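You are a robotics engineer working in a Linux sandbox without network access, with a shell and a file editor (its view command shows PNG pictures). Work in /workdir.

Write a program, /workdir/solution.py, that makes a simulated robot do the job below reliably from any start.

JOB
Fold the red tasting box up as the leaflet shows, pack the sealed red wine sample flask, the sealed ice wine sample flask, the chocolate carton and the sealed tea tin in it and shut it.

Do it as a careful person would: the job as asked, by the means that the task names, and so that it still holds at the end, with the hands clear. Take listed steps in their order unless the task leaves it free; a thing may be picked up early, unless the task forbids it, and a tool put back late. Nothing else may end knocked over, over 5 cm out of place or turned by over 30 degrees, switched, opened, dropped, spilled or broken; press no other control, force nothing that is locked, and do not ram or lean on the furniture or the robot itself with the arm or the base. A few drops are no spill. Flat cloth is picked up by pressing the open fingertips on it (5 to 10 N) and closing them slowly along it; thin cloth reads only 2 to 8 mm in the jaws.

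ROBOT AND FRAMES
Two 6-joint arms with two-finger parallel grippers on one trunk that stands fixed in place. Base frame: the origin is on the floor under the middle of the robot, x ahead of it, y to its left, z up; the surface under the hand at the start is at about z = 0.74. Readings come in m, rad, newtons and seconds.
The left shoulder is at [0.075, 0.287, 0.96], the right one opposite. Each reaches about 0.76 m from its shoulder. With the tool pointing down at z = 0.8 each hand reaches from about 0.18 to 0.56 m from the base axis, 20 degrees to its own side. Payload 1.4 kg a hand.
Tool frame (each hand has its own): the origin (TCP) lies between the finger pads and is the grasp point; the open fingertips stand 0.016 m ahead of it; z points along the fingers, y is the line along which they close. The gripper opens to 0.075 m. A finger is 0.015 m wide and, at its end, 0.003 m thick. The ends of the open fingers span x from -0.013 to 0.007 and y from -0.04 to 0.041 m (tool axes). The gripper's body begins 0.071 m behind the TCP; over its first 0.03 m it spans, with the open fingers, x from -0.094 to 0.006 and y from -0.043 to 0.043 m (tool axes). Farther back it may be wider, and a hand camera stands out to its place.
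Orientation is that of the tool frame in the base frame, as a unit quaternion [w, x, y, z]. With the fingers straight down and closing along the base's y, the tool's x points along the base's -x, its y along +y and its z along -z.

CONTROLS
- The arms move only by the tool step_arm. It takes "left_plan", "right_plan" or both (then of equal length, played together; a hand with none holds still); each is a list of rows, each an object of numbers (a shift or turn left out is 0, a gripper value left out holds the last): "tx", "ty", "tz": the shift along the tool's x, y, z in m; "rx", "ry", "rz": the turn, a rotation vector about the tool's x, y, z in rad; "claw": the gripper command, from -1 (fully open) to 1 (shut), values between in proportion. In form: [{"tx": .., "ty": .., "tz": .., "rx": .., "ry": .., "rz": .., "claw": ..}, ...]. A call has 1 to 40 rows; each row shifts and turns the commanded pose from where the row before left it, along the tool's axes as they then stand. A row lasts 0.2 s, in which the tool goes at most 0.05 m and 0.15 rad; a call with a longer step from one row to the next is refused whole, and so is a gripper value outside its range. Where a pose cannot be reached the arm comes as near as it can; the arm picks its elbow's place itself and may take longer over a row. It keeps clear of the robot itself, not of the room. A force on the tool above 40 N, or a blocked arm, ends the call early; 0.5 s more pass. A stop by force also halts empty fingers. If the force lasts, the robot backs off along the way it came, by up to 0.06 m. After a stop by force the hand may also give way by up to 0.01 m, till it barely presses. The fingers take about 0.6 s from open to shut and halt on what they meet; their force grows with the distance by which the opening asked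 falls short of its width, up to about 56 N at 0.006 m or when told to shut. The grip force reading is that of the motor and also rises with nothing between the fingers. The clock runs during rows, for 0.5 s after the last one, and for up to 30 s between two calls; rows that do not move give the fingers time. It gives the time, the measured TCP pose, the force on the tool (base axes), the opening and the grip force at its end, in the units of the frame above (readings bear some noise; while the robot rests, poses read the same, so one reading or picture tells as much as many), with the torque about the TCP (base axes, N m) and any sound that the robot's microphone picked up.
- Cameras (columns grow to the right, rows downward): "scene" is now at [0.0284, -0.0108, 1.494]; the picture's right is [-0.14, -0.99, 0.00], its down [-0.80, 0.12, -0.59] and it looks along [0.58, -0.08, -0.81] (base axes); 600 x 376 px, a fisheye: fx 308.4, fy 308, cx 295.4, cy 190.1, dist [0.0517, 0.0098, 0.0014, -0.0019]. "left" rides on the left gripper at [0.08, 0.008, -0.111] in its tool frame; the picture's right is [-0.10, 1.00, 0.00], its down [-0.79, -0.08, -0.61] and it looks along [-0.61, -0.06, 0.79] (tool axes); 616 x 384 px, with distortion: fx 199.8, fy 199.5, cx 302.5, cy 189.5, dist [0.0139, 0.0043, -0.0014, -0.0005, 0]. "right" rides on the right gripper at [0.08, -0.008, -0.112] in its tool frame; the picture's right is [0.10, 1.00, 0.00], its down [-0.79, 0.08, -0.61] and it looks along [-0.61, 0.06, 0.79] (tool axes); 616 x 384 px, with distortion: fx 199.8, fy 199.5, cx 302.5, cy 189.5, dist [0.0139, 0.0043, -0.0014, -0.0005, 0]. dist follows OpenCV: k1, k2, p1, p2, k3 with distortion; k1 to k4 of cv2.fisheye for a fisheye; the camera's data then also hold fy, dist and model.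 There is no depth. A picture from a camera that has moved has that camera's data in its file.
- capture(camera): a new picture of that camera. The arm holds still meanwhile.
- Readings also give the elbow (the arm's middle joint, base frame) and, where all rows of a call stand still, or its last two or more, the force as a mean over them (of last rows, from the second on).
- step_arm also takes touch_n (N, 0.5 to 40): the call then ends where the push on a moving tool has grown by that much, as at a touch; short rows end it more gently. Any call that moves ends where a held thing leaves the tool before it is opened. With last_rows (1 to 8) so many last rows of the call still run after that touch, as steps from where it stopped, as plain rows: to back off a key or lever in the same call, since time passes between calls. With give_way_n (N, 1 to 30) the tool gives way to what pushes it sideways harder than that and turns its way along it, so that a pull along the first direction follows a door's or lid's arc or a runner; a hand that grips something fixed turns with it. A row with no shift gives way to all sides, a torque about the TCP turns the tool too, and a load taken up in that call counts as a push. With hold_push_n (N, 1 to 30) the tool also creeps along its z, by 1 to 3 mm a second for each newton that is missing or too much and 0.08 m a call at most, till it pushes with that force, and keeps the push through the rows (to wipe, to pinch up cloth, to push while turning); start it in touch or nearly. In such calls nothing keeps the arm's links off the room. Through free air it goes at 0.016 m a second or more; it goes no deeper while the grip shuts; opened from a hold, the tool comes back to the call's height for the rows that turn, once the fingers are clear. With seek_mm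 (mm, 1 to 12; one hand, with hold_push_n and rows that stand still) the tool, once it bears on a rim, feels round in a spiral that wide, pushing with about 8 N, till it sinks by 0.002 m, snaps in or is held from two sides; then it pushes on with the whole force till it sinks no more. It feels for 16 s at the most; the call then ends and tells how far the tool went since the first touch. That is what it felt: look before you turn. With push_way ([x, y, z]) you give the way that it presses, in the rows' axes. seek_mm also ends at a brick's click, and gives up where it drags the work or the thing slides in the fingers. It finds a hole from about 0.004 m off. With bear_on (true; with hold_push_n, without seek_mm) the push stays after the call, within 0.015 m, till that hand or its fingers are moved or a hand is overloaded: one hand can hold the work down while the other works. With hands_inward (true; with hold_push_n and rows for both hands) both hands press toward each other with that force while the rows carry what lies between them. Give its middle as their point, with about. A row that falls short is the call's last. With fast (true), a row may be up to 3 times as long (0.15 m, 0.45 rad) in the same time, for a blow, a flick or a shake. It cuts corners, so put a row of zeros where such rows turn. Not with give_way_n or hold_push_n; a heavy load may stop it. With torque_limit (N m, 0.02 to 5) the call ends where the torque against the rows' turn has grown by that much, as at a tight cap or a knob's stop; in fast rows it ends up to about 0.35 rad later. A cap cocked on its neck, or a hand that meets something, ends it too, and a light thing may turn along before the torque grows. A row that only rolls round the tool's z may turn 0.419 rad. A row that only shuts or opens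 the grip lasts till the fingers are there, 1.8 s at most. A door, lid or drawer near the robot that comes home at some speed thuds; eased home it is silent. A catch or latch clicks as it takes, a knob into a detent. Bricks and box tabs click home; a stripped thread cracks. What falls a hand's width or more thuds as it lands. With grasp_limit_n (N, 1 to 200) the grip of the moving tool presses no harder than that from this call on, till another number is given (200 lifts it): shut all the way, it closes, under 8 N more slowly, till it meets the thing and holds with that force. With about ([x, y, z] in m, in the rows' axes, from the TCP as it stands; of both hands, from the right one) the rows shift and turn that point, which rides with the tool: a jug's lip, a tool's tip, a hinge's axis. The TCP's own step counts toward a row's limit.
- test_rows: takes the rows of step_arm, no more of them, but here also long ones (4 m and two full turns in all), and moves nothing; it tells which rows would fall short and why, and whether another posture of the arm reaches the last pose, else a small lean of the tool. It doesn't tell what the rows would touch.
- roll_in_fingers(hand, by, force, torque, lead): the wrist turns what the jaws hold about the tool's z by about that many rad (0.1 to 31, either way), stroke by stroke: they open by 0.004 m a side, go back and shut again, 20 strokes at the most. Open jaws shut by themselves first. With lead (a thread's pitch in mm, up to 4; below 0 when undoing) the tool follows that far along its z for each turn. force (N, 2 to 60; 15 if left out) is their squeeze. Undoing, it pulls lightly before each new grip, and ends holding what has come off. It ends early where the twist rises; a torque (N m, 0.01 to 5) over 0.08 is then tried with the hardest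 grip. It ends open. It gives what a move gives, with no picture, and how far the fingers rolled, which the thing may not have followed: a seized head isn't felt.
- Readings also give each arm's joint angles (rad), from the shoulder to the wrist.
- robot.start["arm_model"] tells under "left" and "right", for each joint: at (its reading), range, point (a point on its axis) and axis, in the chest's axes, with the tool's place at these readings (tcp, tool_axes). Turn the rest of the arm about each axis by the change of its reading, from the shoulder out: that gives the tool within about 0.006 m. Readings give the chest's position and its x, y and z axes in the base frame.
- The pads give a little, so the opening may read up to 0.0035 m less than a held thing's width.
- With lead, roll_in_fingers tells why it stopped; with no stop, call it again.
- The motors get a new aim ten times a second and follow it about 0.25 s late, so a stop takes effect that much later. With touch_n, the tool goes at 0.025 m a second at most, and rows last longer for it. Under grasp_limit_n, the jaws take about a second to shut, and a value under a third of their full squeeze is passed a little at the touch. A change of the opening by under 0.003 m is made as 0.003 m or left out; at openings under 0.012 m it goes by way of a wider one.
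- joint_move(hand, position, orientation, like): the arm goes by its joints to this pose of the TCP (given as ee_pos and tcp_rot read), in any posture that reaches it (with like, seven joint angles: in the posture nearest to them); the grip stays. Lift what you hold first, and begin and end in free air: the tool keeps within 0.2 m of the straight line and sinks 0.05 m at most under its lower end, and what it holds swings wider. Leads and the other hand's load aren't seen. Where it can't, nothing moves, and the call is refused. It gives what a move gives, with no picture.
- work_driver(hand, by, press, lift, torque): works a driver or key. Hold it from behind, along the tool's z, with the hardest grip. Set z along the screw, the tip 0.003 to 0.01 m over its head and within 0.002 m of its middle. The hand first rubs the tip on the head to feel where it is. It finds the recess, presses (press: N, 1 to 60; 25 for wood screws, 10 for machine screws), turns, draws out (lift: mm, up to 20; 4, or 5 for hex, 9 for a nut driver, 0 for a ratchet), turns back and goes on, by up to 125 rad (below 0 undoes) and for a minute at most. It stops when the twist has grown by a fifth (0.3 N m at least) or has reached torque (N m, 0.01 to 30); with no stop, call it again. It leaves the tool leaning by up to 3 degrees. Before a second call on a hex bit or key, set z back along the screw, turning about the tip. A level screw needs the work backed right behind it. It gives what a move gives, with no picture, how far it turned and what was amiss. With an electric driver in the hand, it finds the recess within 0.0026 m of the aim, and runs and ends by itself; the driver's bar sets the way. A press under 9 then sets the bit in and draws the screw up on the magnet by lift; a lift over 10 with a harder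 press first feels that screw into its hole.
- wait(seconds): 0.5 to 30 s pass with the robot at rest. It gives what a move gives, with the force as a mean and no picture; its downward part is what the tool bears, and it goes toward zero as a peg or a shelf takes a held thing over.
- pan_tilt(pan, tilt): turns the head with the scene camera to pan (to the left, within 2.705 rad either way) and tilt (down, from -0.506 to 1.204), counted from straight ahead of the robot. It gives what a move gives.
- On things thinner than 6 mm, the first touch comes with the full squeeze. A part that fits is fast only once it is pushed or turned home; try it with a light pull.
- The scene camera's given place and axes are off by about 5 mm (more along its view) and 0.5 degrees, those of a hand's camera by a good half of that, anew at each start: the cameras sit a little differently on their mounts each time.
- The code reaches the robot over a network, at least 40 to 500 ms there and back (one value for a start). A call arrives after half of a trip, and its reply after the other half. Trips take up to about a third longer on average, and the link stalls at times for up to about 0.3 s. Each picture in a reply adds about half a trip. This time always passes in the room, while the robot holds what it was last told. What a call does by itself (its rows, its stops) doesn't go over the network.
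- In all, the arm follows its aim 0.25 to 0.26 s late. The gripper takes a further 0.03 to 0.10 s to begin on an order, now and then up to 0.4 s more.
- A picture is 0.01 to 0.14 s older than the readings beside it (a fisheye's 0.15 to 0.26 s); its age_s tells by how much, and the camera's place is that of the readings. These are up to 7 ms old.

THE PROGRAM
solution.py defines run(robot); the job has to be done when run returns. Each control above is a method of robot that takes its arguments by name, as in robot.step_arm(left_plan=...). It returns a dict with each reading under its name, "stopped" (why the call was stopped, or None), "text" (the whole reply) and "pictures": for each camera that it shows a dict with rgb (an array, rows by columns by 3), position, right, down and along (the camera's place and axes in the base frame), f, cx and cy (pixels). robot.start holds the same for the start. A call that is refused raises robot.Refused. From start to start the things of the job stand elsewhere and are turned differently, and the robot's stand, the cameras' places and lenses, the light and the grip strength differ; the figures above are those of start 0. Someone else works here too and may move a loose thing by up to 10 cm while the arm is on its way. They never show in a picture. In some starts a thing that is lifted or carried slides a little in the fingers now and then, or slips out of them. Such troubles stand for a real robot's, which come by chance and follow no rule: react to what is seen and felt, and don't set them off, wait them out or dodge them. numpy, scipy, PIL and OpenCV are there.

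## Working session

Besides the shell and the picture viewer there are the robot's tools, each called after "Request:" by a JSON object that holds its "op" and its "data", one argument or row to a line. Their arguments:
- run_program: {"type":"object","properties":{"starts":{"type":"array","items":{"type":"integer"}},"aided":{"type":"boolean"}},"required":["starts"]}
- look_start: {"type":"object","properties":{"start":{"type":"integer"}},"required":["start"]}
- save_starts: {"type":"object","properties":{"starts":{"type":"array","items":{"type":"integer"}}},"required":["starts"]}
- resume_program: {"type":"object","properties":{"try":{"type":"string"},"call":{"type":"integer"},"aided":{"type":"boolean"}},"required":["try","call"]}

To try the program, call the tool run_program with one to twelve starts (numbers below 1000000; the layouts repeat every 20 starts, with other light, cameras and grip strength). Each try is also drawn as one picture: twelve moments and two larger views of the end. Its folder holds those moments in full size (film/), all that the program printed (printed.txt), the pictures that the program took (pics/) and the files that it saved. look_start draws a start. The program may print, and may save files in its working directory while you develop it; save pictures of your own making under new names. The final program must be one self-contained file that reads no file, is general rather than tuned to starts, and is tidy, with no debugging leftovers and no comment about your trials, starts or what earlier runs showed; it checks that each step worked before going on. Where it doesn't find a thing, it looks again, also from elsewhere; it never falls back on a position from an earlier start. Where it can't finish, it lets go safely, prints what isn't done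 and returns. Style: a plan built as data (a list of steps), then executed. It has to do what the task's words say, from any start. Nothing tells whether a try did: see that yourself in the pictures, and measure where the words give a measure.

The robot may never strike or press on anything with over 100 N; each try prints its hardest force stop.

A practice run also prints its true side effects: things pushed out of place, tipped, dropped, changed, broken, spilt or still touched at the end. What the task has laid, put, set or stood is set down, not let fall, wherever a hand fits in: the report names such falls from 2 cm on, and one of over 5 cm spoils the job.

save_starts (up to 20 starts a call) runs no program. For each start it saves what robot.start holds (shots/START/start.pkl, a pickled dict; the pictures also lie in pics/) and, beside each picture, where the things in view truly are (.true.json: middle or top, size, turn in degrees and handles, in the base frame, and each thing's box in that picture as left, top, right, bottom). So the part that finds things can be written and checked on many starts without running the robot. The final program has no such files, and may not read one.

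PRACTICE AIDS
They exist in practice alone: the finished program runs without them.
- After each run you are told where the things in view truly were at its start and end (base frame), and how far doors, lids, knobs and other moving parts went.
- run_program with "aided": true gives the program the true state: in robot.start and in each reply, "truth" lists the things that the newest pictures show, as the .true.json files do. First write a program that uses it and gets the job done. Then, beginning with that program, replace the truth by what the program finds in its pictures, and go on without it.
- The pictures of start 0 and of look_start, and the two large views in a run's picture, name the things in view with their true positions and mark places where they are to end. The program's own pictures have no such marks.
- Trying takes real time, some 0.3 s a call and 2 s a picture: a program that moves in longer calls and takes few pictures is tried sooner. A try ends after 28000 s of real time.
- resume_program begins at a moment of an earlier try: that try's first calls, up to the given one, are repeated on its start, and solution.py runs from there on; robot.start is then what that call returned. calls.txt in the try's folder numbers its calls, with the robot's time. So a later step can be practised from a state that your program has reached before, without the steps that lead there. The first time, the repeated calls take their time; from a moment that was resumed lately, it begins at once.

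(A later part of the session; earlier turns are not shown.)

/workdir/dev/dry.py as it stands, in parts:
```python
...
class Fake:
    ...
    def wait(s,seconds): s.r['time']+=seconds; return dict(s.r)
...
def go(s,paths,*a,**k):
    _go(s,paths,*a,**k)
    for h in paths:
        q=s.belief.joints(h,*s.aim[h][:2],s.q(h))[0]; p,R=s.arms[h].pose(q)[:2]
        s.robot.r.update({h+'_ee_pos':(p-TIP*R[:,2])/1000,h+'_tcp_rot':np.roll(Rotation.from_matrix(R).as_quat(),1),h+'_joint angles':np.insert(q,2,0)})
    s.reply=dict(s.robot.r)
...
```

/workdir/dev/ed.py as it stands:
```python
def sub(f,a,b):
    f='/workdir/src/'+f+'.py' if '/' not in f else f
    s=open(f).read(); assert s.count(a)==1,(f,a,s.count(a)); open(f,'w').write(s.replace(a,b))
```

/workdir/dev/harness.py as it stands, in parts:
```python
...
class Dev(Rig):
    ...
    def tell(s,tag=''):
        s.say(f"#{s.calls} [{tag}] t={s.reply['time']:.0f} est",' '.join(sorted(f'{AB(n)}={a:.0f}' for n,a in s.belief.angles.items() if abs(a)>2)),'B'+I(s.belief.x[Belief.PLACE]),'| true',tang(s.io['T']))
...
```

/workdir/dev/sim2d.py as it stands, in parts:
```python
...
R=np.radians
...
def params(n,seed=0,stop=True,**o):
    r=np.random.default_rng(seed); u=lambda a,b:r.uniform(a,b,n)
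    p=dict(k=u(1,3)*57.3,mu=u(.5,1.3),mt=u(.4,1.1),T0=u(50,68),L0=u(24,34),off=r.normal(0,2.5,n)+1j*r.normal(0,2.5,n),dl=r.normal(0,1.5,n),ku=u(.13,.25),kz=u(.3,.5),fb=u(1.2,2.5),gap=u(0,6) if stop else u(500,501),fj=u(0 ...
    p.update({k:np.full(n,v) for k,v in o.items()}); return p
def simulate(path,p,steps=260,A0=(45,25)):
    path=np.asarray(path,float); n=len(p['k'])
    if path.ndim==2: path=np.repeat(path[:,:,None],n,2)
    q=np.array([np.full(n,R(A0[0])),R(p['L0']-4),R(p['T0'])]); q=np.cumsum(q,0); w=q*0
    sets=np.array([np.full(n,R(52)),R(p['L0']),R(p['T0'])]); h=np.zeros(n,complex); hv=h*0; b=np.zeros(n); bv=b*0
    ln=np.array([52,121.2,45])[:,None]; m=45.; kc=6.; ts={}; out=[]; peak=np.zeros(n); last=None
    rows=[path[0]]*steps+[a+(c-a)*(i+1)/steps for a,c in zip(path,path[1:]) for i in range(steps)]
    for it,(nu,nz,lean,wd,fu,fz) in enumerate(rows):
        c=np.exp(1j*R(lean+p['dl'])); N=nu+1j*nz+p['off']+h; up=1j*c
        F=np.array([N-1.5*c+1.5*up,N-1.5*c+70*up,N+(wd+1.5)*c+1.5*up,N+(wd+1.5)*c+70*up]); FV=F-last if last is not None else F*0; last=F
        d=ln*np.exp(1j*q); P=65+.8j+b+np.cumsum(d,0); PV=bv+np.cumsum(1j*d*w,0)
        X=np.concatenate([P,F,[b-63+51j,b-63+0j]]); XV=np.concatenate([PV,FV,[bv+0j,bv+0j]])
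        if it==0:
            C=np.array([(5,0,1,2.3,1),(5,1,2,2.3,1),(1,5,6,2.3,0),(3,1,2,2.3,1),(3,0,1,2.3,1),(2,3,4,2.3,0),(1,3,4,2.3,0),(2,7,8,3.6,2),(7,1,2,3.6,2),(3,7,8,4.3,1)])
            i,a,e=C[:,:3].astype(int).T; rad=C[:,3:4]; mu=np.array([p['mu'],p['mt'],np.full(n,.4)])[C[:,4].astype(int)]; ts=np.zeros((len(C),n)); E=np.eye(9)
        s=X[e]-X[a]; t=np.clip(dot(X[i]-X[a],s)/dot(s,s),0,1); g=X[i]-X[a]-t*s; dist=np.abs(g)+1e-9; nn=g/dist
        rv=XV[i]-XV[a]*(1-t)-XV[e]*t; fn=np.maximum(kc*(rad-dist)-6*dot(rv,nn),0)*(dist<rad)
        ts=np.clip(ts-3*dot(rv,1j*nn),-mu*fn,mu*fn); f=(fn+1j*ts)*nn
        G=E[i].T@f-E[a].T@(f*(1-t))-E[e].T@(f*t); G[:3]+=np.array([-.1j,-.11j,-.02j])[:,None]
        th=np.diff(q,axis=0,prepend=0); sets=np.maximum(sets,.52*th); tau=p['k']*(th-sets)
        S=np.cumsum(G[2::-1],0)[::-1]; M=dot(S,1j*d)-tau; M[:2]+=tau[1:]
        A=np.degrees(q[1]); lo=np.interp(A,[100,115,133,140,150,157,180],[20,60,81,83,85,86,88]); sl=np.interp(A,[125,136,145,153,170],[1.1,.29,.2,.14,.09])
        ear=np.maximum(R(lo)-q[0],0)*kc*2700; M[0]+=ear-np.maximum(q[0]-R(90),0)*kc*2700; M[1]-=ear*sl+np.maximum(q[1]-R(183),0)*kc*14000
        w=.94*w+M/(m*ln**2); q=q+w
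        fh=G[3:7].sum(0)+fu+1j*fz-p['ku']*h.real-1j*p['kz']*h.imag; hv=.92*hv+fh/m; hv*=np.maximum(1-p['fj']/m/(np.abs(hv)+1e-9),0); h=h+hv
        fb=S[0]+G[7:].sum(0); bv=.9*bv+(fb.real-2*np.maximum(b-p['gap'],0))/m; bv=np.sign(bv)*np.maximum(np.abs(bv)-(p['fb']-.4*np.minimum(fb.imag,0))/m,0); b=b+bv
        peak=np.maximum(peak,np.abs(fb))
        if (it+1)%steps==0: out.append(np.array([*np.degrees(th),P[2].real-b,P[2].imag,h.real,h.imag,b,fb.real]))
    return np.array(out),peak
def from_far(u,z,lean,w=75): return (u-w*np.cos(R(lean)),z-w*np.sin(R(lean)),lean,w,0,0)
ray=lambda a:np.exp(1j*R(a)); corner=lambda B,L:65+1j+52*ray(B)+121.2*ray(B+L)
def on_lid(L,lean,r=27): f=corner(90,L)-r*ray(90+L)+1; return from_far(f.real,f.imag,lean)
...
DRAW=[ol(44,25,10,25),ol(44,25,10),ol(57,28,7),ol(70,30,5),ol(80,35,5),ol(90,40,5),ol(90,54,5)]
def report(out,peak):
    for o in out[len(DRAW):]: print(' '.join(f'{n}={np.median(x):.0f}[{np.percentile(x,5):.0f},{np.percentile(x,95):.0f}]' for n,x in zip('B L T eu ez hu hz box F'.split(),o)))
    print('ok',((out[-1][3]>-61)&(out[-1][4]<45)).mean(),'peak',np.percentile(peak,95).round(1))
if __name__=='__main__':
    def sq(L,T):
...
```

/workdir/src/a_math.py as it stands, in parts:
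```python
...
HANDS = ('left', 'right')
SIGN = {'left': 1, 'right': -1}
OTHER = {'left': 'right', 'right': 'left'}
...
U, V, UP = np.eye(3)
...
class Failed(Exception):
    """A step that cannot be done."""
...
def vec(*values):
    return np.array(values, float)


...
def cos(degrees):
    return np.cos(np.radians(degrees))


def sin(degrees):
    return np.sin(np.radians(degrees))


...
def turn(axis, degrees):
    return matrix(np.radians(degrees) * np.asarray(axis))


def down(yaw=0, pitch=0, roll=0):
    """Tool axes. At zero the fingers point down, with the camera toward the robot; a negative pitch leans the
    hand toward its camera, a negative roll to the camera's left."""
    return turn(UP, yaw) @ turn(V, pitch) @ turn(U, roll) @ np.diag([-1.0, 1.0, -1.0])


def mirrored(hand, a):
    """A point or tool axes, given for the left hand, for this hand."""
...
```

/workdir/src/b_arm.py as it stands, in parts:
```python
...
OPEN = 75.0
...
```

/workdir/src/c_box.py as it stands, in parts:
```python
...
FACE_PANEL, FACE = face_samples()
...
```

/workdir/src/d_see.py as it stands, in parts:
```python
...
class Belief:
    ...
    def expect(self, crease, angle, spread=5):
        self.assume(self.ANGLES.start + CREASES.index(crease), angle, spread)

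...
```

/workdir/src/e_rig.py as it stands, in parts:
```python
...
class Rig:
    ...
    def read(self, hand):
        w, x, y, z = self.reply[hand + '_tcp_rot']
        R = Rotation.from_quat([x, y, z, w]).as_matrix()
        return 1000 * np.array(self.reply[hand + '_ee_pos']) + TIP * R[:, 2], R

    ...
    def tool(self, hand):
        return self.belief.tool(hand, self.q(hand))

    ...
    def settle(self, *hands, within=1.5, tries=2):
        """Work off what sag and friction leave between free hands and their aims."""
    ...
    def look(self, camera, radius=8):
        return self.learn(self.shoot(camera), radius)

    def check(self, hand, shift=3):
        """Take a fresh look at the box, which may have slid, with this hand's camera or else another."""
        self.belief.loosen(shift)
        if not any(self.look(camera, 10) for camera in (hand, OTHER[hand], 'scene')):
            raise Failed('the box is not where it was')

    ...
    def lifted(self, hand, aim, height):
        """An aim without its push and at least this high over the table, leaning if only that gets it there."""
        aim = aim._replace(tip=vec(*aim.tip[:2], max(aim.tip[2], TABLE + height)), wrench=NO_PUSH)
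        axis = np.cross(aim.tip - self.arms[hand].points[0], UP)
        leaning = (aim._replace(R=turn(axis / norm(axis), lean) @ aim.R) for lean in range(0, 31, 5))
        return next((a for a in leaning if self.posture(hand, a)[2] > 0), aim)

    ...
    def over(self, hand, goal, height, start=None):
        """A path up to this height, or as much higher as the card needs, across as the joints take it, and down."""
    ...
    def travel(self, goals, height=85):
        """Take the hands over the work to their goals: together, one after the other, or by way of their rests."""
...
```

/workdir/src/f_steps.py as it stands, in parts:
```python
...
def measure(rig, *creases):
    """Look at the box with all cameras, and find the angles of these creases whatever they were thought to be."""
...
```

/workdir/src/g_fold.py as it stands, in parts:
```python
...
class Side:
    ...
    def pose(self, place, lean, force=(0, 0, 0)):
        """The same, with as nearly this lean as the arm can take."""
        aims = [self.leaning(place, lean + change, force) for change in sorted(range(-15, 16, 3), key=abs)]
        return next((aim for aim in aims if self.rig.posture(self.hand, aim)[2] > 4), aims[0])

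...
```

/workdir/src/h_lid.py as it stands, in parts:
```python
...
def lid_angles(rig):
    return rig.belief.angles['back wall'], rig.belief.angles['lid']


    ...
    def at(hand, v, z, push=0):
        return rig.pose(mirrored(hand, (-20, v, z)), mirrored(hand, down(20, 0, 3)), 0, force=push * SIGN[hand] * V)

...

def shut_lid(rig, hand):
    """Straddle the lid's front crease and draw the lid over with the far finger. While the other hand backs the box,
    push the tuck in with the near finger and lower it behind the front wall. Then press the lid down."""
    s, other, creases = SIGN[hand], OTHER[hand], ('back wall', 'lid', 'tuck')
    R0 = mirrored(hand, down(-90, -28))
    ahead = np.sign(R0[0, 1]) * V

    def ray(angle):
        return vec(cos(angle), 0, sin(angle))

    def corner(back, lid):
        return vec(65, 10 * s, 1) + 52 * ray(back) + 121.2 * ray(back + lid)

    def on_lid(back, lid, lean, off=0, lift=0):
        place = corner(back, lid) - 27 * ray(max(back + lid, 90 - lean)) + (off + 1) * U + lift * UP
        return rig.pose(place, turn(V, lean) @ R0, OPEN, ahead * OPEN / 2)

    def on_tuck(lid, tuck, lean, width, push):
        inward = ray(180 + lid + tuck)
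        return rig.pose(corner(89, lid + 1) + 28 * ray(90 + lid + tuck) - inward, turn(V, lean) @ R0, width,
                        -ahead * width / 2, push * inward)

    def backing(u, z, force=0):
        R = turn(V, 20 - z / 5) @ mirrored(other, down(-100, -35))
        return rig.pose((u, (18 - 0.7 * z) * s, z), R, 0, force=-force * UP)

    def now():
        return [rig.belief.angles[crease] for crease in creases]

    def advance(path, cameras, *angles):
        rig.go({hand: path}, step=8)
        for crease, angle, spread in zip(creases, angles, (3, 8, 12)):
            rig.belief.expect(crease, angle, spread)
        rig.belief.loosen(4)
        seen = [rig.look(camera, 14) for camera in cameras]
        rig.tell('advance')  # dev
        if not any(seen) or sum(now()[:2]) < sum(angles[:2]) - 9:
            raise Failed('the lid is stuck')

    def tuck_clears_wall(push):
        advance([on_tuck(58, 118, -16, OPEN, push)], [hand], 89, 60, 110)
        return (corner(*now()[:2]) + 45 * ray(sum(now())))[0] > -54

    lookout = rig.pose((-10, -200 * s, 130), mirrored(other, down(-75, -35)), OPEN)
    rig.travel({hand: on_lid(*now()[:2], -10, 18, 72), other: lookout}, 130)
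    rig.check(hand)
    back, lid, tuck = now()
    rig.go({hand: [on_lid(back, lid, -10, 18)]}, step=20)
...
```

```bash
cd /workdir; cat dev/harness.py dev/e9.py dev/mk.py dev/final.py dev/sum.sh dev/lid.sh dev/pics.py dev/lib.py dev/ed.py
```

```text
import pickle, traceback
DRY=False; DIG=0; CHEAT=False
def I(v): return ','.join(str(int(round(x))) for x in v)
def AB(n): return ''.join(w[0] for w in n.replace('red tasting box ','').replace('lid wing','wing').replace('lid flap','tuck').split()).upper()
def tang(T): return ' '.join(sorted(f"{AB(t['name'])}={t['now']:.{DIG}f}" for t in T or [] if 'now' in t and abs(t['now'])>2))+''.join(f" B{I(np.array(t['centre'])*1000)},{t['yaw']+90:.0f},{t.get('tilt',0):.0f}" for t in T or [] if t['name']=='red tasting box')
class Dev(Rig):
    def __init__(s,robot):
        s.io=dict(out=open('out.txt','w'),log=[],states={},T=None,A={})
        if STATE:
            d=pickle.loads(STATE); A={}
            for h in HANDS: A[h]=Arm.__new__(Arm); A[h].__dict__.update(d['arms'][h])
            b=Belief(A); b.__dict__.update(d['belief']); d.update(arms=A,belief=b,aim={h:Aim(*a) for h,a in d['aim'].items()},load={h:Aim(*a) for h,a in (d['load'] or {}).items()},robot=robot); s.__dict__.update(d)
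        else: s.calls=0; Rig.__init__(s,robot)
    def mark(s):
        d={k:v for k,v in s.__dict__.items() if k not in('io','robot')}
        d.update(arms={h:a.__dict__ for h,a in s.arms.items()},belief={k:v for k,v in s.belief.__dict__.items() if k!='arms'},aim={h:tuple(a) for h,a in s.aim.items()},load={h:tuple(a) for h,a in s.load.items()},reply={k:v for k,v in s.reply.items() if k not in('pictures','truth')})
        s.io['states'][s.calls]=pickle.dumps(d)
    def say(s,*a): print(*a,file=s.io['out'],flush=True)
    def call(s,control,**k):
        s.mark(); r=Rig.call(s,control,**k); s.calls+=1
        if r.get('truth'): s.io['T']=r['truth']
        for t in r.get('truth') or []:
            n=t['name'].replace('red tasting box ','').replace('lid wing','wing').replace('lid flap','tuck')
            if 'now' in t and n in CREASES: s.io['A'][n]=(t['now'],s.calls)
        extra=[(k,r[k]) for k in r if not any(x in k for x in ('allow','arm_model','_ee_pos','_tcp_rot','contact_force','wrist_torque','gripper_width','finger_force','joint angles','_elbow','chest','head pan','mean force','stops so far')) and k not in ('stopped','text','time','truth','pictures','taken')]
        if extra: s.say(f'#{s.calls} !!',str(extra)[:200])
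        return r
    def show(s,*hs,tag=''):
        o=f'#{s.calls} {tag}'
        for h in hs:
            t=s.at(h); o+=f" {h[0]} {I(t)} e {I(t-s.belief.in_box(s.aim[h].tip))} F {I(s.reply[h+'_contact_force'])} w{s.width(h):.0f}"
        s.say(o,'|',tang(s.io['T']))
    def go(s,paths,*a,**k):
        import sys
        try: Rig.go(s,paths,*a,**k)
        finally:
            f=sys._getframe(1)
            if f.f_code.co_name not in ('settle','calibrate','travel','take'): s.show(*paths,tag=f.f_code.co_name)
    def shoot(s,camera):
        sh=Rig.shoot(s,camera); s.io['log'].append(dict(call=s.calls,shot=(camera,sh.picture,sh.q,sh.widths),x=s.belief.x.copy(),P=s.belief.P.copy(),truth=s.io['T'])); return sh
    def look(s,camera,*a,**k):
        if DRY: s.calls+=1; return {n:(50,50) for n in PANELS}
        r=Rig.look(s,camera,*a,**k); s.io['log'][-1].update(x1=s.belief.x.copy(),counts=r)
        if not r: s.say(f'#{s.calls} look {camera} FAILED')
        return r
    def tell(s,tag=''):
        s.say(f"#{s.calls} [{tag}] t={s.reply['time']:.0f} est",' '.join(sorted(f'{AB(n)}={a:.0f}' for n,a in s.belief.angles.items() if abs(a)>2)),'B'+I(s.belief.x[Belief.PLACE]),'| true',tang(s.io['T']))
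    def titems(s):
        T={t['name']:t for t in s.io['T'] or []}; b=T.get('red tasting box')
        if b: s.say('items',' '.join(f"{n.replace('sealed ','')[:3]} {I((np.array(t['centre'])-b['centre'])*1000@turn(UP,b['yaw']+90))},{t['yaw']-b['yaw']:.0f}" for n,t in T.items() if 'sealed' in n or 'choc' in n))
    def measured(s,creases):
        if not DRY: s.io['log'][-1].update(measure=creases,xm=s.belief.x.copy(),Pm=s.belief.P.copy(),A=dict(s.io['A']))
    def cheat(s):
        for n,(a,c) in s.io['A'].items():
            if abs(a-s.belief.angles[n])>6 and c>s.calls-4:
                s.say('CHEAT' if CHEAT else 'OFF',n,round(s.belief.angles[n]),round(a))
                if CHEAT: s.belief.expect(n,a,2)
def run(robot):
    np.set_printoptions(suppress=True,linewidth=200,precision=2)
    g=Dev(robot)
    try: main(g)
    except Exception: g.say(f'#{g.calls}',' / '.join(l.strip() for l in traceback.format_exc().splitlines() if 'File' in l and 'line' in l)[-300:],traceback.format_exc().splitlines()[-1])
    g.mark(); pickle.dump(g.io['log'],open('log.pkl','wb')); pickle.dump(g.io['states'],open('states.pkl','wb'))
def main(g):
    for i in range(getattr(g,'step',0),len(PLAN)):
        g.step=i
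        if PLAN[i].purpose.startswith(STOP): break
        carry_out(g,PLAN[i],TRIES)
        if PLAN[i].act in (pack,shut_lid): g.titems()
    g.tell('END')
STOP='xx'; TRIES=4
# mk.py exp1,exp2 [RUN CALL]
import sys,pickle,glob
st=None
if len(sys.argv)>2: st=pickle.load(open(glob.glob(f'/workdir/runs/{sys.argv[2]}*/states.pkl')[0],'rb'))[int(sys.argv[3])]
rd=lambda n:open(f'/workdir/dev/{n}.py').read()
open('/workdir/solution.py','w').write(''.join(open(f).read() for f in sorted(glob.glob('/workdir/src/*.py')))+f'\nSTATE={st!r}\n'+rd('harness')+''.join(rd(n) for n in sys.argv[1].split(',')))
# builds the final solution.py (no harness, no dev lines)
import glob
s=''.join(l for f in sorted(glob.glob('/workdir/src/*.py')) for l in open(f) if not l.rstrip().endswith('# dev'))
open('/workdir/solution.py','w').write(s.rstrip()+'\n')
# sum.sh RUN [pattern]: brief log
for d in /workdir/runs/$1*/; do echo "--${d##*runs/}"; grep -E "${2:-== .* [0-9]$|MISHAP|CHEAT|OFF|FAILED|File|!!|END|items}" $d/out.txt | sed -E 's/File "solution.py", line [0-9]+, in (run|main|carry_out)( \/ )?//g' | cut -c1-${3:-170}; done
# lid.sh RUN pattern n
grep -E "${2:-\[|wing|tuck|shut_lid|advance|MISHAP|FAILED|!!}" /workdir/runs/$1*/out.txt | sed -E 's/(LBE|LFE|RBE|RFE|IW|WT|FW|LS|RS)=[0-9]+ ?//g; s/,741,/,/' | head -${3:-40} | cut -c1-170
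# pics.py RUN cols scale sel  (sel: python slice or list of call numbers)
exec(open('/workdir/dev/lib.py').read())
d=sorted(glob.glob(f'/workdir/runs/{sys.argv[1]}*/'))[-1]; L=pickle.load(open(d+'log.pkl','rb')); sel=sys.argv[4]
L=eval(f'L[{sel}]') if ':' in sel else [l for l in L if l['call'] in eval(f'[{sel}]')]
b=Belief(arms(start(11))); ims=[]
for l in L:
    b.x=l.get('x1',l['x']); sh=Shot(*l['shot']); t=f"#{l['call']} {sh.camera} {total(l['counts']) if l.get('counts') else ''}"
    if len(sys.argv)>5: b.x=b.x.copy(); b.x[61]+=5000
    ims.append(draw(b,sh,float(sys.argv[3]),t))
sheet(ims,int(sys.argv[2]))
import glob,pickle,sys,json,time,copy
for _f in sorted(glob.glob('/workdir/src/*.py')): exec(compile(open(_f).read(),_f,'exec'))
np.set_printoptions(suppress=True,linewidth=200,precision=2)
def start(n): return pickle.load(open(f'/workdir/shots/{n}/start.pkl','rb'))
def truth(n):
    T={}
    for f in glob.glob(f'/workdir/shots/{n}/pics/*.true.json'):
        j=json.load(open(f))
        for t in (j if isinstance(j,list) else j.get('things',j)): T[t['name']]=t
    return T
def arms(st): return {h:Arm(st['arm_model'][h],np.array(st['chest position'])) for h in HANDS}
def mkshot(cam,pic,read): return Shot(cam,pic,{h:np.array(read[h+'_joint angles'])[JOINTS] for h in HANDS},{h:1000*read[h+'_gripper_width'] for h in HANDS})
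def total(r): return tuple(np.sum(list(r.values()),0).tolist())
def draw(b,shot,z=2,text=''):
    im=cv2.resize(np.ascontiguousarray(shot.picture['rgb'][...,::-1]),None,fx=z,fy=z,interpolation=cv2.INTER_CUBIC); v=b.view(shot)[0]; pl=placed(b.angles)
    T,S=(np.array(c)[RIM_PANEL] for c in zip(*pl.values())); P=np.einsum('nij,nj->ni',T,RIM)+S
    ok=(first_hit(pl,v.eye,P)>1-2/np.linalg.norm(P-v.eye,axis=1))&v.shows(P,b.in_box(shot.balls(b)))
    for p in v.project(P[ok]): cv2.circle(im,tuple(int(round(a*16)) for a in (p+.5)*z-.5),10,(0,255,0),-1,cv2.LINE_AA,4)
    if shot.camera!='scene': im=np.ascontiguousarray(im[::-1,::-1])
    cv2.putText(im,text,(4,16),0,0.5,(255,255,0),1); return im
def sheet(ims,cols,scale=1,name='/workdir/view/a.jpg'):
    H=max(i.shape[0] for i in ims); W=max(i.shape[1] for i in ims); ims=[np.pad(i,((0,H-i.shape[0]),(0,W-i.shape[1]),(0,0))) for i in ims]
    ims+=[ims[0]*0]*(-len(ims)%cols); S=np.vstack([np.hstack(ims[i:i+cols]) for i in range(0,len(ims),cols)])
    cv2.imwrite(name,cv2.resize(S,None,fx=scale,fy=scale,interpolation=cv2.INTER_AREA),[1,90])
NAMES={'red wine flask':'sealed red wine sample flask','ice wine flask':'sealed ice wine sample flask','chocolate carton':'chocolate carton','tea tin':'sealed tea tin'}
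def ortho(b,sh,c,yaw,z,half=(70,45),res=0.5):
    v=b.view(sh)[0]; g=np.mgrid[half[0]:-half[0]:-res,half[1]:-half[1]:-res,0:1].transpose(1,2,3,0)[:,:,0]
    P=g@turn(UP,yaw).T+vec(c[0],c[1],TABLE+z); return np.ascontiguousarray(sample(sh.rgb,v.project(b.in_box(P)))[...,::-1].astype(np.uint8))
def itemdata():
    for d in sorted(glob.glob('/workdir/runs/023_*')):
        n=int(d[-3:]); L=pickle.load(open(d+'/log.pkl','rb')); k=max(i for i,l in enumerate(L) if 'x1' in l)
        b=Belief(arms(start(n%20))); b.x=L[k]['x1'].copy(); b.x[54:60]=0; b.P=L[k+1]['P']
        hov={nm:Shot(*L[k+1+i]['shot']) for nm,i in zip(NAMES,(0,6,1,7)) if k+1+i<len(L)}
        b.table,b.leaflet=survey_table(b,Shot(*L[0]['shot']))
        yield n,b,Shot(*L[0]['shot']),hov,truth(n%20),L[k+1:]
def load(run,call):
    d=pickle.loads(pickle.load(open(glob.glob(f'/workdir/runs/{run}*/states.pkl')[0],'rb'))[call]); A={}
    for h in HANDS: A[h]=Arm.__new__(Arm); A[h].__dict__.update(d['arms'][h])
    b=Belief(A); b.__dict__.update(d['belief']); d.update(arms=A,belief=b,aim={h:Aim(*a) for h,a in d['aim'].items()})
    g=Rig.__new__(Rig); g.__dict__.update(d); g.say=print; return g
def logs(run): return pickle.load(open(glob.glob(f'/workdir/runs/{run}*/log.pkl')[0],'rb'))
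def sub(f,a,b):
    f='/workdir/src/'+f+'.py' if '/' not in f else f
    s=open(f).read(); assert s.count(a)==1,(f,a,s.count(a)); open(f,'w').write(s.replace(a,b))
```

```bash
cd /workdir; cat > /tmp/s1.py <<'EOF'
import sys; sys.path.insert(0,'/workdir/dev')
from sim2d import *
import sim2d
def P(n,seed=0,**o):
    p=params(n,seed,**o); r=np.random.default_rng(seed+1)
    p['mu']=r.uniform(.8,2,n); p['k']=r.uniform(1,2.5,n)*57.3
    return p
def near(A,T,r=29,B=86): return corner(B,A-B)+r*ray(A+T)-ray(A+T+90)
def st(A,T,lean,w,f,B=86):
    n=near(A,T,B=B); i=ray(A+T+90); return (n.real,n.imag,lean,w,f*i.real,f*i.imag)
f=corner(90,54)-27*ray(144)+1
path=DRAW[:-1]+[from_far(f.real,f.imag,-15),from_far(f.real,f.imag,-15,50),from_far(f.real,f.imag,2,50),st(147,85,8,52,1),st(149,100,10,56,2),st(151,115,10,60,2.8),st(160,110,10,66,2.6),st(167,103,10,70,2.2),on_lid(80,0),on_lid(90,-5)]
print(np.round(path,1))
report(*simulate(path,P(300)))
print(); report(*simulate(DRAW+[DRAW[-1]],P(300)))
EOF
python3 /tmp/s1.py
```

```text
[[ 102.7  110.7   10.    75.     0.     0. ]
 [  77.7  110.7   10.    75.     0.     0. ]
 [  33.7  129.4    7.    75.     0.     0. ]
 [  -7.3  136.1    5.    75.     0.     0. ]
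 [ -39.5  131.     5.    75.     0.     0. ]
 [ -69.3  118.6    5.    75.     0.     0. ]
 [ -82.7  127.8  -15.    75.     0.     0. ]
 [ -58.5  121.3  -15.    50.     0.     0. ]
 [ -60.2  106.6    2.    50.     0.     0. ]
 [ -51.7   96.6    8.    52.     0.8   -0.6]
 [ -46.6   88.6   10.    56.     1.9   -0.7]
 [ -40.4   82.8   10.    60.     2.8   -0.2]
 [ -46.3   65.3   10.    66.     2.6   -0. ]
 [ -50.5   51.1   10.    70.     2.2   -0. ]
 [-101.8   69.4    0.    75.     0.     0. ]
 [-102.9   59.5   -5.    75.     0.     0. ]]
B=85[83,89] L=59[56,60] T=60[51,67] eu=-70[-76,-66] ez=105[98,114] hu=2[1,3] hz=1[0,2] box=0[-0,0] F=-0[-0,-0]
B=84[84,88] L=60[57,63] T=62[57,68] eu=-69[-74,-66] ez=101[95,107] hu=1[0,3] hz=1[0,2] box=0[-0,0] F=-0[-0,0]
B=84[83,84] L=62[59,64] T=81[75,87] eu=-60[-65,-56] ez=88[82,95] hu=0[-3,2] hz=1[0,2] box=0[-0,0] F=1[1,2]
B=84[83,85] L=63[60,66] T=95[88,101] eu=-52[-57,-47] ez=79[72,86] hu=0[-3,2] hz=1[0,2] box=0[-0,1] F=2[1,2]
B=84[83,85] L=64[61,67] T=108[99,116] eu=-43[-50,-37] ez=73[66,80] hu=1[-3,4] hz=2[1,4] box=0[0,5] F=2[2,3]
B=85[85,86] L=71[68,74] T=106[96,114] eu=-48[-56,-41] ez=56[49,63] hu=1[-3,5] hz=3[2,4] box=0[0,5] F=2[2,3]
B=86[86,86] L=77[74,80] T=100[91,110] eu=-53[-60,-45] ez=44[36,50] hu=1[-3,4] hz=5[2,9] box=1[0,5] F=2[2,3]
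B=90[87,90] L=78[71,83] T=93[89,96] eu=-60[-60,-60] ez=37[26,52] hu=11[5,20] hz=3[2,5] box=0[-11,5] F=-1[-3,-1]
B=89[88,90] L=90[84,93] T=85[81,90] eu=-60[-60,-59] ez=11[3,26] hu=7[3,14] hz=3[2,5] box=0[-14,5] F=-1[-2,-0]
ok 0.9566666666666667 peak 5.0

B=86[83,89] L=58[56,60] T=60[51,67] eu=-70[-76,-66] ez=105[98,114] hu=2[1,3] hz=1[0,1] box=0[-0,0] F=-0[-0,-0]
ok 0.0 peak 1.9
```

```bash
cd /workdir; sh dev/lid.sh 043 "" 14; sed -n 1,22p src/d_things.py
```

```text
#362 shut_lid l 139,9,114 e 0,-1,2 F 2,0,1 w75 | BW=40 L=27 LW=90 RW=90 T=62 B346,0,0,0
#363 advance l -45,8,106 e 3,-2,1 F 2,-2,0 w75 | BW=90 L=51 LW=90 RW=90 T=62 B346,0,0,0
#365 [advance] t=785 est BW=91 L=50 LW=89 RW=88 T=63 B343,2,0 | true BW=90 L=51 LW=90 RW=90 T=62 B346,0,0,0
#366 shut_lid r 81,11,8 e 3,-1,0 F 2,1,1 w0 | BW=90 L=51 LW=90 RW=90 T=62 B346,0,0,0
#368 shut_lid r 75,12,4 e 6,-6,3 F 2,-1,11 w0 | BW=90 L=52 LW=90 T=62 B346,0,0,0
#370 shut_lid l -11,11,105 e 7,1,3 F 1,-1,1 w62 | BW=81 L=52 LW=90 T=82 B346,0,0,0
#371 advance l 11,9,110 e 15,-1,10 F 1,-1,1 w75 | BW=78 L=36 LW=90 RW=90 T=62 B346,0,0,0
#372 [advance] t=798 est BW=99 L=80 LW=89 RW=88 T=121 B344,3,0 | true BW=78 L=36 LW=90 RW=90 T=62 B346,0,0,0
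#373 shut_lid l 6,6,85 e 21,-4,16 F 0,0,2 w75 | BW=80 L=46 LW=90 T=62 B346,0,0,0
#374 shut_lid l -17,-6,86 e 48,-16,29 F 3,2,10 w75 r 106,-1,25 e -4,2,-5 F -1,1,0 w0 | BW=72 L=50 LW=90 T=68 B316,-8,-1,0
#376 shut_lid l -50,5,99 e 15,-5,2 F 1,1,1 w75 r 125,-50,91 e -5,2,-9 F 4,0,0 w0 | BW=90 L=24 LW=90 RW=90 T=68 B291,-1,1,0
#380 MISHAP the box does not look as it should
#385 MISHAP the box does not look as it should
#390 MISHAP the box does not look as it should
# ---------------------------------------------------------------- seeing the samples

# A sample: the hand that takes it; its body's length, width, height and corner radius; whether it is a flask, with
# a label and a cap; how its body, the ground round it and its label rank in some tints; and its berth in the box
# (u and v of its middle, and which way it lies).
Item = namedtuple('Item', 'hand length width height corner flask looks berth')
ITEMS = {'red wine flask': Item('left', 73, 40, 21, 4, True, {'light': (0, 0.9, 1), 'warm': (0, 1, 0)}, (3, 65, 0)),
         'ice wine flask': Item('left', 73, 40, 21, 4, True, {'blue': (0, 0.6, 1)}, (3, 16, 0)),
         'chocolate carton': Item('right', 85, 45, 20, 1, False, {'light': (0, 1), 'warm': (0, 1)}, (-19, -51, 90)),
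         'tea tin': Item('right', 50, 50, 22, 25, False, {'green': (1, 0)}, (33, -44, 0))}
CAP = 23
ALL_YAWS = range(0, 180, 12)
LIT_CARD = (150, 60, 50)


def ramp(value, low, high):
    return np.clip((value - low) / (high - low), 0, 1).astype(np.float32)


def tints(rgb):
    """Measures of colour, scaled so that a difference of one means next to nothing."""
    red, green, blue = np.moveaxis(rgb, -1, 0) + 12
```

```bash
cd /workdir; python3 - <<'EOF'
exec(open('dev/ed.py').read())
f='/workdir/dev/sim2d.py'
sub(f,"def simulate(path,p,steps=260,A0=(45,25)):","def simulate(path,p,steps=260,A0=(45,25),settle=()):\n    ff=0; entry=None")
sub(f,"fh=G[3:7].sum(0)+fu+1j*fz-","fh=G[3:7].sum(0)+ff+fu+1j*fz-")
sub(f,"        if (it+1)%steps==0: out","        entry=np.where(P[2].imag>58,P[2].real-b,entry) if entry is not None else P[2].real; simulate.entry=entry; simulate.sets=np.degrees(sets)\n        if (it+1)%steps==0 and it//steps in settle: ff=ff-.8*(p['ku']*h.real+1j*p['kz']*h.imag)\n        if (it+1)%steps==0: out")
EOF
cat > /tmp/s2.py <<'EOF'
import sys; sys.path.insert(0,'/workdir/dev')
from sim2d import *
np.set_printoptions(suppress=True,linewidth=200,precision=1)
def P(n,seed=0,**o):
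    p=params(n,seed,**o); r=np.random.default_rng(seed+1)
    p['mu']=r.uniform(.7,2,n); p['mt']=r.uniform(.5,1.6,n); p['k']=r.uniform(1,2.6,n)*57.3; p['off']=p['off']*1.3+1j
    return p
def st(A,T,lean,w,f,B=86,r=29):
    i=ray(A+T+90); n=corner(B,A-B)+r*ray(A+T)-i; return (n.real,n.imag,lean,w,f*i.real,f*i.imag)
f=corner(90,54)-27*ray(144)+1
PRE=DRAW[:-1]+[from_far(f.real,f.imag,-15),from_far(f.real,f.imag,-15,52)]
X0=np.array([(-61,106,2,52,0),(-52,96,8,54,.8),(-46,88,10,57,1.8),(-39,80,10,62,2.6),(-42,64,10,68,2.6),(-46,50,10,74,2.4)],float)
def build(X):
    n=X.shape[-1]; X=np.concatenate([X,np.zeros((len(X),1,n))],1); X[:,3]=np.minimum(X[:,3],75)
    end=X[-1].copy(); fu=end[0]+end[3]*np.cos(R(end[2])); e=np.zeros((2,6,n)); e[:,3]=75
    e[0,0]=fu-82; e[0,1]=60; e[1,0]=fu-88; e[1,1]=59; e[1,2]=-5
    return np.concatenate([np.repeat(np.array(PRE)[:,:,None],n,2),X[:4],X[3:],e])
def score(X,p):
    out,peak=simulate(build(X),p,settle=(len(PRE)+3,)); ok=(out[-1][3]>-61)&(out[-1][4]<45)
    return ok*1.+np.clip(simulate.entry+59,-6,8)/16-np.maximum(simulate.sets[2]-68,0)/25-np.maximum(peak-6,0)/10,ok,out,peak
if __name__=='__main__':
    s,ok,out,peak=score(np.repeat(X0[:,:,None],400,2),P(400)); report(out,peak); print(np.percentile(simulate.entry,[2,10,50,90]))
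    m=X0.copy(); sd=np.tile([3,3,4,4,.3],(6,1)); r=np.random.default_rng(0)
    for it in range(10):
        n=1000; z=r.normal(size=(6,5,n)); z=np.concatenate([z,-z],2); p={k:np.tile(v,2) for k,v in P(n,it+5).items()}
        s,ok,_,_=score(m[:,:,None]+sd[:,:,None]*z,p); g=(z*(s-s.mean())).mean(2)
        m=m+sd*np.clip(g*8,-1,1); m[:,2]=np.clip(m[:,2],-15,18); m[:,3]=np.minimum(m[:,3],75); print(it,s.mean().round(3),ok.mean())
    print(m); s,ok,out,peak=score(np.repeat(m[:,:,None],400,2),P(400)); report(out,peak); print(np.percentile(simulate.entry,[2,10,50,90]))
EOF
time python3 /tmp/s2.py
```

```text
B=85[83,89] L=58[56,60] T=59[51,68] eu=-70[-76,-64] ez=107[98,115] hu=2[0,3] hz=1[0,2] box=0[-0,0] F=-0[-0,0]
B=84[83,87] L=60[58,63] T=63[56,68] eu=-69[-74,-64] ez=102[95,109] hu=1[-0,3] hz=1[0,2] box=0[-0,0] F=-0[-0,0]
B=84[83,84] L=61[58,64] T=81[74,87] eu=-59[-66,-54] ez=91[82,99] hu=0[-3,2] hz=2[1,3] box=0[-0,0] F=1[0,2]
B=84[83,85] L=62[58,66] T=95[88,102] eu=-51[-57,-45] ez=82[73,91] hu=1[-3,3] hz=2[1,4] box=0[-0,1] F=2[1,3]
B=84[83,85] L=64[60,68] T=109[99,118] eu=-42[-51,-36] ez=74[65,83] hu=1[-4,4] hz=3[2,5] box=0[0,5] F=2[2,4]
B=84[83,85] L=64[60,69] T=109[100,119] eu=-42[-50,-35] ez=72[62,81] hu=1[-3,3] hz=1[0,3] box=0[0,6] F=2[1,4]
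B=85[85,86] L=71[67,76] T=110[100,119] eu=-44[-52,-38] ez=56[46,65] hu=0[-3,3] hz=1[-0,3] box=1[0,6] F=3[2,4]
B=86[86,86] L=77[74,81] T=105[92,113] eu=-49[-59,-42] ez=43[34,51] hu=-1[-4,2] hz=3[-0,8] box=2[0,6] F=3[2,4]
B=88[86,90] L=72[65,84] T=97[87,109] eu=-58[-60,-49] ez=50[28,62] hu=4[1,6] hz=7[3,11] box=2[0,6] F=-1[-2,-0]
B=90[87,90] L=79[66,94] T=91[70,106] eu=-60[-78,-52] ez=34[2,58] hu=6[4,10] hz=7[2,16] box=2[0,6] F=-2[-3,-1]
ok 0.575 peak 8.6
[-61.8 -56.4 -46.5 -39.5]
0 0.98 0.671
1 1.312 0.8945
2 1.406 0.962
3 1.421 0.968
4 1.436 0.976
5 1.431 0.98
6 1.427 0.9725
7 1.443 0.984
8 1.434 0.973
9 1.445 0.9835
[[-59.2 104.5  -1.7  48.    0. ]
 [-52.7  96.2   5.6  52.    0.9]
 [-47.3  88.5   9.7  56.6   1.8]
 [-35.9  81.3  11.2  63.7   2.8]
 [-39.   61.7  12.9  65.2   2.6]
 [-51.5  48.8  16.7  66.5   2.2]]
B=85[83,89] L=58[56,60] T=59[51,68] eu=-70[-76,-64] ez=107[98,115] hu=2[0,3] hz=1[0,2] box=0[-0,0] F=-0[-0,0]
B=84[84,87] L=62[60,64] T=61[54,68] eu=-71[-77,-66] ez=97[90,105] hu=1[-1,3] hz=1[0,2] box=0[-0,0] F=0[-0,0]
B=84[83,85] L=63[60,66] T=77[70,84] eu=-64[-69,-58] ez=88[79,96] hu=1[-2,2] hz=2[1,3] box=0[-0,0] F=1[0,2]
B=84[83,85] L=64[61,67] T=91[83,99] eu=-55[-62,-50] ez=78[69,87] hu=0[-3,2] hz=2[1,4] box=0[-0,1] F=2[1,3]
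B=84[83,85] L=65[61,69] T=111[99,121] eu=-42[-51,-34] ez=71[63,80] hu=-1[-6,3] hz=4[2,6] box=2[0,6] F=3[2,4]
B=84[84,85] L=66[62,70] T=112[101,122] eu=-41[-50,-33] ez=68[60,78] hu=-1[-4,2] hz=2[0,3] box=2[0,6] F=3[2,4]
B=86[85,86] L=75[70,79] T=111[101,120] eu=-44[-52,-37] ez=48[39,58] hu=-2[-6,1] hz=1[-0,2] box=3[0,6] F=3[2,5]
B=87[86,87] L=82[77,86] T=95[89,105] eu=-56[-60,-48] ez=33[23,43] hu=1[-2,4] hz=-1[-2,1] box=3[0,6] F=2[1,3]
B=87[87,90] L=82[78,96] T=90[79,93] eu=-60[-60,-59] ez=28[2,41] hu=7[4,13] hz=2[-7,3] box=3[-0,6] F=-1[-2,-1]
B=90[88,90] L=89[83,94] T=86[82,91] eu=-60[-60,-59] ez=9[1,23] hu=8[3,13] hz=1[-0,3] box=2[-3,6] F=-1[-2,-1]
ok 0.9975 peak 5.8
[-53.3 -49.  -42.7 -36.1]
real	1m29.294s
user	2m47.416s
sys	0m1.677s
```

```bash
cd /workdir
python3 - <<'EOF'
s=open('/workdir/src/h_lid.py').read()
s=s[:s.index('def shut_lid')]+'''def ray(angle):
    return vec(cos(angle), 0, sin(angle))


class Fork:
    """A hand astride the lid's front crease, with the far finger for the lid and the near one for the tuck."""

    def __init__(self, rig, hand):
        self.rig, self.hand = rig, hand

    def near(self, u, z, lean, width, force=(0, 0, 0), finger=-1):
        """The near fingertip at a place, with the hand leaning away from the robot (below 0: toward it)."""
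        R = mirrored(self.hand, down(-90, -28))
        return self.rig.pose((u, 10 * SIGN[self.hand], z), turn(V, lean) @ R, width,
                             finger * np.sign(R[0, 1]) * width / 2 * V, force)

    def far(self, u, z, lean, width=OPEN, force=(0, 0, 0)):
        return self.near(u, z, lean, width, force, 1)

    def on_lid(self, back, lid, lean, width=OPEN, off=(0, 0, 0)):
        u, _, z = vec(66, 0, 1) + 52 * ray(back) + 121.2 * ray(back + lid) - 27 * ray(max(back + lid, 90 - lean)) + off
        return self.far(u, z, lean, width)

    def follow(self, path, step):
        """Go through a path, at whose end nothing may hold the fingers up."""
        self.rig.go({self.hand: path}, step=step)
        if self.rig.tool(self.hand)[0][2] > path[-1].tip[2] + 10:
            raise Failed('the lid is stuck')


def shut_lid(rig, hand):
    """Draw the lid over. While the other hand backs the box, come down on the tuck, push it in and lower it behind
    the front wall. Then press the lid down, and leave straight upward, in case it springs open."""
    s, other, fork = SIGN[hand], OTHER[hand], Fork(rig, hand)

    def backing(u, z, force=0):
        R = turn(V, 20 - z / 5) @ mirrored(other, down(-100, -35))
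        return rig.pose((u, (18 - 0.7 * z) * s, z), R, 0, force=-force * UP)

    lookout = rig.pose((-10, -200 * s, 130), mirrored(other, down(-75, -35)), OPEN)
    rig.travel({hand: fork.on_lid(*lid_angles(rig), -10, off=(18, 0, 72)), other: lookout}, 130)
    rig.check(hand)
    back, lid = lid_angles(rig)
    rig.go({hand: [fork.on_lid(back, lid, -10, off=18 * U)]}, step=20)
    rig.settle(hand, within=2.5, tries=1)
    stages = [(back, lid, -10), (max(back, 70), max(lid, 30), -5), (90, max(lid, 40), -5), (90, max(lid, 50), 3)]
    try:
        fork.follow([fork.on_lid(*stage) for stage in stages], 8)
        rig.check(other, 4)
        rig.go({other: [backing(130, 100), backing(110, 30), backing(78, 8)]}, step=20)
        rig.settle(*HANDS, within=2.5, tries=1)
        rig.go({other: [backing(69, 3), backing(69, 1, 8)]}, step=6)
        fork.follow([fork.on_lid(90, 58, 15, width) for width in (OPEN, 50, 50, 50)], 8)
        fork.follow([fork.near(-59, 104, 2, 48), fork.near(-53, 96, -6, 52, 0.8 * U), fork.near(-47, 88, -10, 57, 1.6 * U),
                     fork.near(-36, 81, -11, 64, 2.6 * U)], 4)
        rig.settle(hand, within=2.5, tries=1)
        fork.follow([fork.near(-39, 62, -13, 64, 2.4 * U), fork.near(-50, 49, -16, 67, 2 * U)], 4)
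        fork.follow([fork.far(13, 58, 0, 67), fork.far(11, 53, 5, 67), fork.far(11, 53, 5, 67, -2.5 * UP)], 4)
        rig.wait(12)
    finally:
        if rig.at(other)[2] < 50:
            rig.go({other: [backing(70, 3), backing(110, 30), backing(130, 100), lookout]}, step=20)
        rig.go({hand: [rig.lifted(hand, rig.aim[hand], 205)]}, step=15)
    for crease in ('back wall', 'lid', 'tuck'):
        rig.belief.expect(crease, 90, 4)
    measure(rig, 'lid')
    rig.tell('shut')  # dev


'''
s=s.replace("""        rig.check(other, 4)
""","""        rig.belief.expect('back wall', 89, 3)
        rig.belief.expect('lid', stages[-1][1] - 2, 5)
        rig.check(other, 4)
        rig.look(hand)
        rig.tell('drawn')  # dev
""")
open('/workdir/src/h_lid.py','w').write(s)
EOF
cat dev/dryall.sh; cat dev/dry.py | head -50
```

```text
export OMP_NUM_THREADS=1 OPENBLAS_NUM_THREADS=1
(echo ${@:-$(seq 0 19)}) | tr ' ' '\n' | xargs -P2 -n1 python3 /workdir/dev/dry.py | sed -E 's/File "solution.py", line [0-9]+, in (run|main|carry_out)( \/ )?//g' | sort -n | cut -c1-330
# kinematic dry run of solution.py: dry.py [start]
import os,sys; D='/tmp/dry/'+(sys.argv+['x'])[1]; os.makedirs(D,exist_ok=True); os.chdir(D)
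_n,__name__=__name__,'<run_path>'; exec(compile(open('/workdir/solution.py').read(),'solution.py','exec')); __name__=_n
DRY=True
class Fake:
    class Refused(Exception): pass
    def __init__(s,n):
        s.lim=dict(left=200,right=200)
        s.start=pickle.load(open(f'/workdir/shots/{n}/start.pkl','rb')); s.r={k:v for k,v in s.start.items() if k not in('arm_model',)}
        g=Dev(s); s.a=g.arms; s.c=dict(g.command); s.r.update(g.reply); s.r.update(stopped=None,text='')
    def step_arm(s,**k):
        for h in HANDS:
            if h+'_plan' not in k: continue
            p,R=s.c[h]; p=p-TIP*R[:,2]; q=np.array(s.r[h+'_joint angles'])[JOINTS]; n=len(k[h+'_plan'])
            for w in k[h+'_plan']:
                t=np.array([w['tx'],w['ty'],w['tz']]); r=[w['rx'],w['ry'],w['rz']]; assert norm(t)<=0.05 and norm(r)<=0.15,(t,r)
                p=p+R@t*1000; R=R@matrix(r); q=s.a[h].solve(p+TIP*R[:,2],R,q)[0]
            s.c[h]=(p+TIP*R[:,2],R); s.r.update({h+'_ee_pos':p/1000,h+'_tcp_rot':np.roll(Rotation.from_matrix(R).as_quat(),1),h+'_joint angles':np.insert(q,2,0),h+'_gripper_width':(1-w['claw'])*0.0375})
            s.lim[h]=k.get('grasp_limit_n',s.lim[h])
            if s.lim[h]==10: s.r[h+'_gripper_width']=max(0.045,s.r[h+'_gripper_width'])
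        s.r['time']+=0.2*n+0.7; return dict(s.r)
    def wait(s,seconds): s.r['time']+=seconds; return dict(s.r)
    def pan_tilt(s,**k): return dict(s.r)
    joint_move=pan_tilt
    def capture(s,camera): return dict(pictures=s.start['pictures'])
_go=Dev.go
def go(s,paths,*a,**k):
    _go(s,paths,*a,**k)
    for h in paths:
        q=s.belief.joints(h,*s.aim[h][:2],s.q(h))[0]; p,R=s.arms[h].pose(q)[:2]
        s.robot.r.update({h+'_ee_pos':(p-TIP*R[:,2])/1000,h+'_tcp_rot':np.roll(Rotation.from_matrix(R).as_quat(),1),h+'_joint angles':np.insert(q,2,0)})
    s.reply=dict(s.robot.r)
Dev.go=go
import json,glob
NM={'red wine flask':'sealed red wine sample flask','ice wine flask':'sealed ice wine sample flask','chocolate carton':'chocolate carton','tea tin':'sealed tea tin'}
WORLD={}
def fake_cal(g):
    T={}
    for f in glob.glob(f'/workdir/shots/{n}/pics/*.true.json'): T.update({t['name']:t for t in json.load(open(f))['things']})
    b=g.belief; t=T['red tasting box']; b.x[60:63]=1000*t['centre'][0],1000*t['centre'][1],(t['yaw']+270)%360-180
    try: b.table,b.leaflet=pickle.load(open('/workdir/dev/tables.pkl','rb'))[int(n)%20]
    except Exception: b.table,b.leaflet=bounds(vec(700,-300,0)+square(600,600).reshape(-1,3)),bounds(vec(1000,0,0)+square(250,250).reshape(-1,3))
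    for k,v in NM.items():
        y=T[v]['yaw']+90; WORLD[k]=vec(*(1000*np.array(T[v]['centre'])-11.5*ITEMS[k].flask*turn(UP,y)@U)[:2],y)
    park(g)
PLAN[0]=PLAN[0]._replace(act=fake_cal)
def sight(g,name,shot,near,span,lift=0,yaws=0):
    if lift or span==24: WORLD[name]=vec(*near[:2],bearing(*np.cross(g.aim[ITEMS[name].hand].R[:,1],UP)[:2]))
    g.spots[name]=WORLD.setdefault(name,g.spots.get(name)); return True
Dev.learn=lambda s,*a,**k:True
```

```bash
cd /workdir; grep -n "class Fork\|drawn" src/h_lid.py; python3 dev/mk.py e9; time sh dev/dryall.sh 5 0; tail -14 /tmp/dry/5/out.txt | cut -c1-150
```

```text
79:class Fork:
127:        rig.tell('drawn')  # dev
0 course [298. -33.  14.] [322. -46.   7.] [345. -60.   0.] cost 2.2 gaps [15. 32. 57. 66. 79.] 12 sim s 634
5 course [437. 126.   7.] [406.  63.   4.] [375.   0.   0.] cost 0.0 gaps [ -8.  21.  65.  95. 137.] 124 sim s 628
#298 go l 155,10,105 e 0,0,0 F 0,0,1 w75 | 
#299 go l -44,10,116 e 0,0,0 F 0,0,1 w75 | 
#301 [drawn] t=589 est BW=89 FW=90 IW=90 L=48 LBE=85 LFE=90 LS=90 LW=91 RBE=85 RFE=90 RS=90 RW=91 T=66 WT=90 B345,0,0 | true 
#302 go r 78,12,8 e 0,0,0 F 0,0,0 w0 | 
#303 go r 62,0,-33 e -7,-17,-34 F 0,0,0 w0 | 
#304 go l -38,10,109 e 0,0,0 F 0,0,1 w50 | 
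#305 go l 13,8,95 e 17,-2,8 F 0,0,1 w64 | 
#306 go l -5,8,65 e 13,-2,7 F 0,0,1 w67 | 
#307 go l -29,17,48 e -7,7,-8 F 0,0,1 w67 | 
#309 go r -10,-200,130 e 0,0,0 F 0,0,0 w75 | 
#310 go l -22,10,205 e 0,0,0 F 0,0,1 w67 | 
#311 go l -30,185,100 e 0,0,0 F 0,0,1 w0 r -30,-185,100 e 0,0,0 F 0,0,0 w0 | 
#314 [shut] t=628 est BW=90 FW=90 IW=90 L=90 LBE=85 LFE=90 LS=90 LW=91 RBE=85 RFE=90 RS=90 RW=91 T=90 WT=90 B345,0,0 | true 
#314 [END] t=628 est BW=90 FW=90 IW=90 L=90 LBE=85 LFE=90 LS=90 LW=91 RBE=85 RFE=90 RS=90 RW=91 T=90 WT=90 B345,0,0 | true 
real	1m7.030s
user	2m6.936s
sys	0m0.412s
```

```bash
cd /workdir; python3 dev/mk.py e9 042 356
```

```text
(no output)
```

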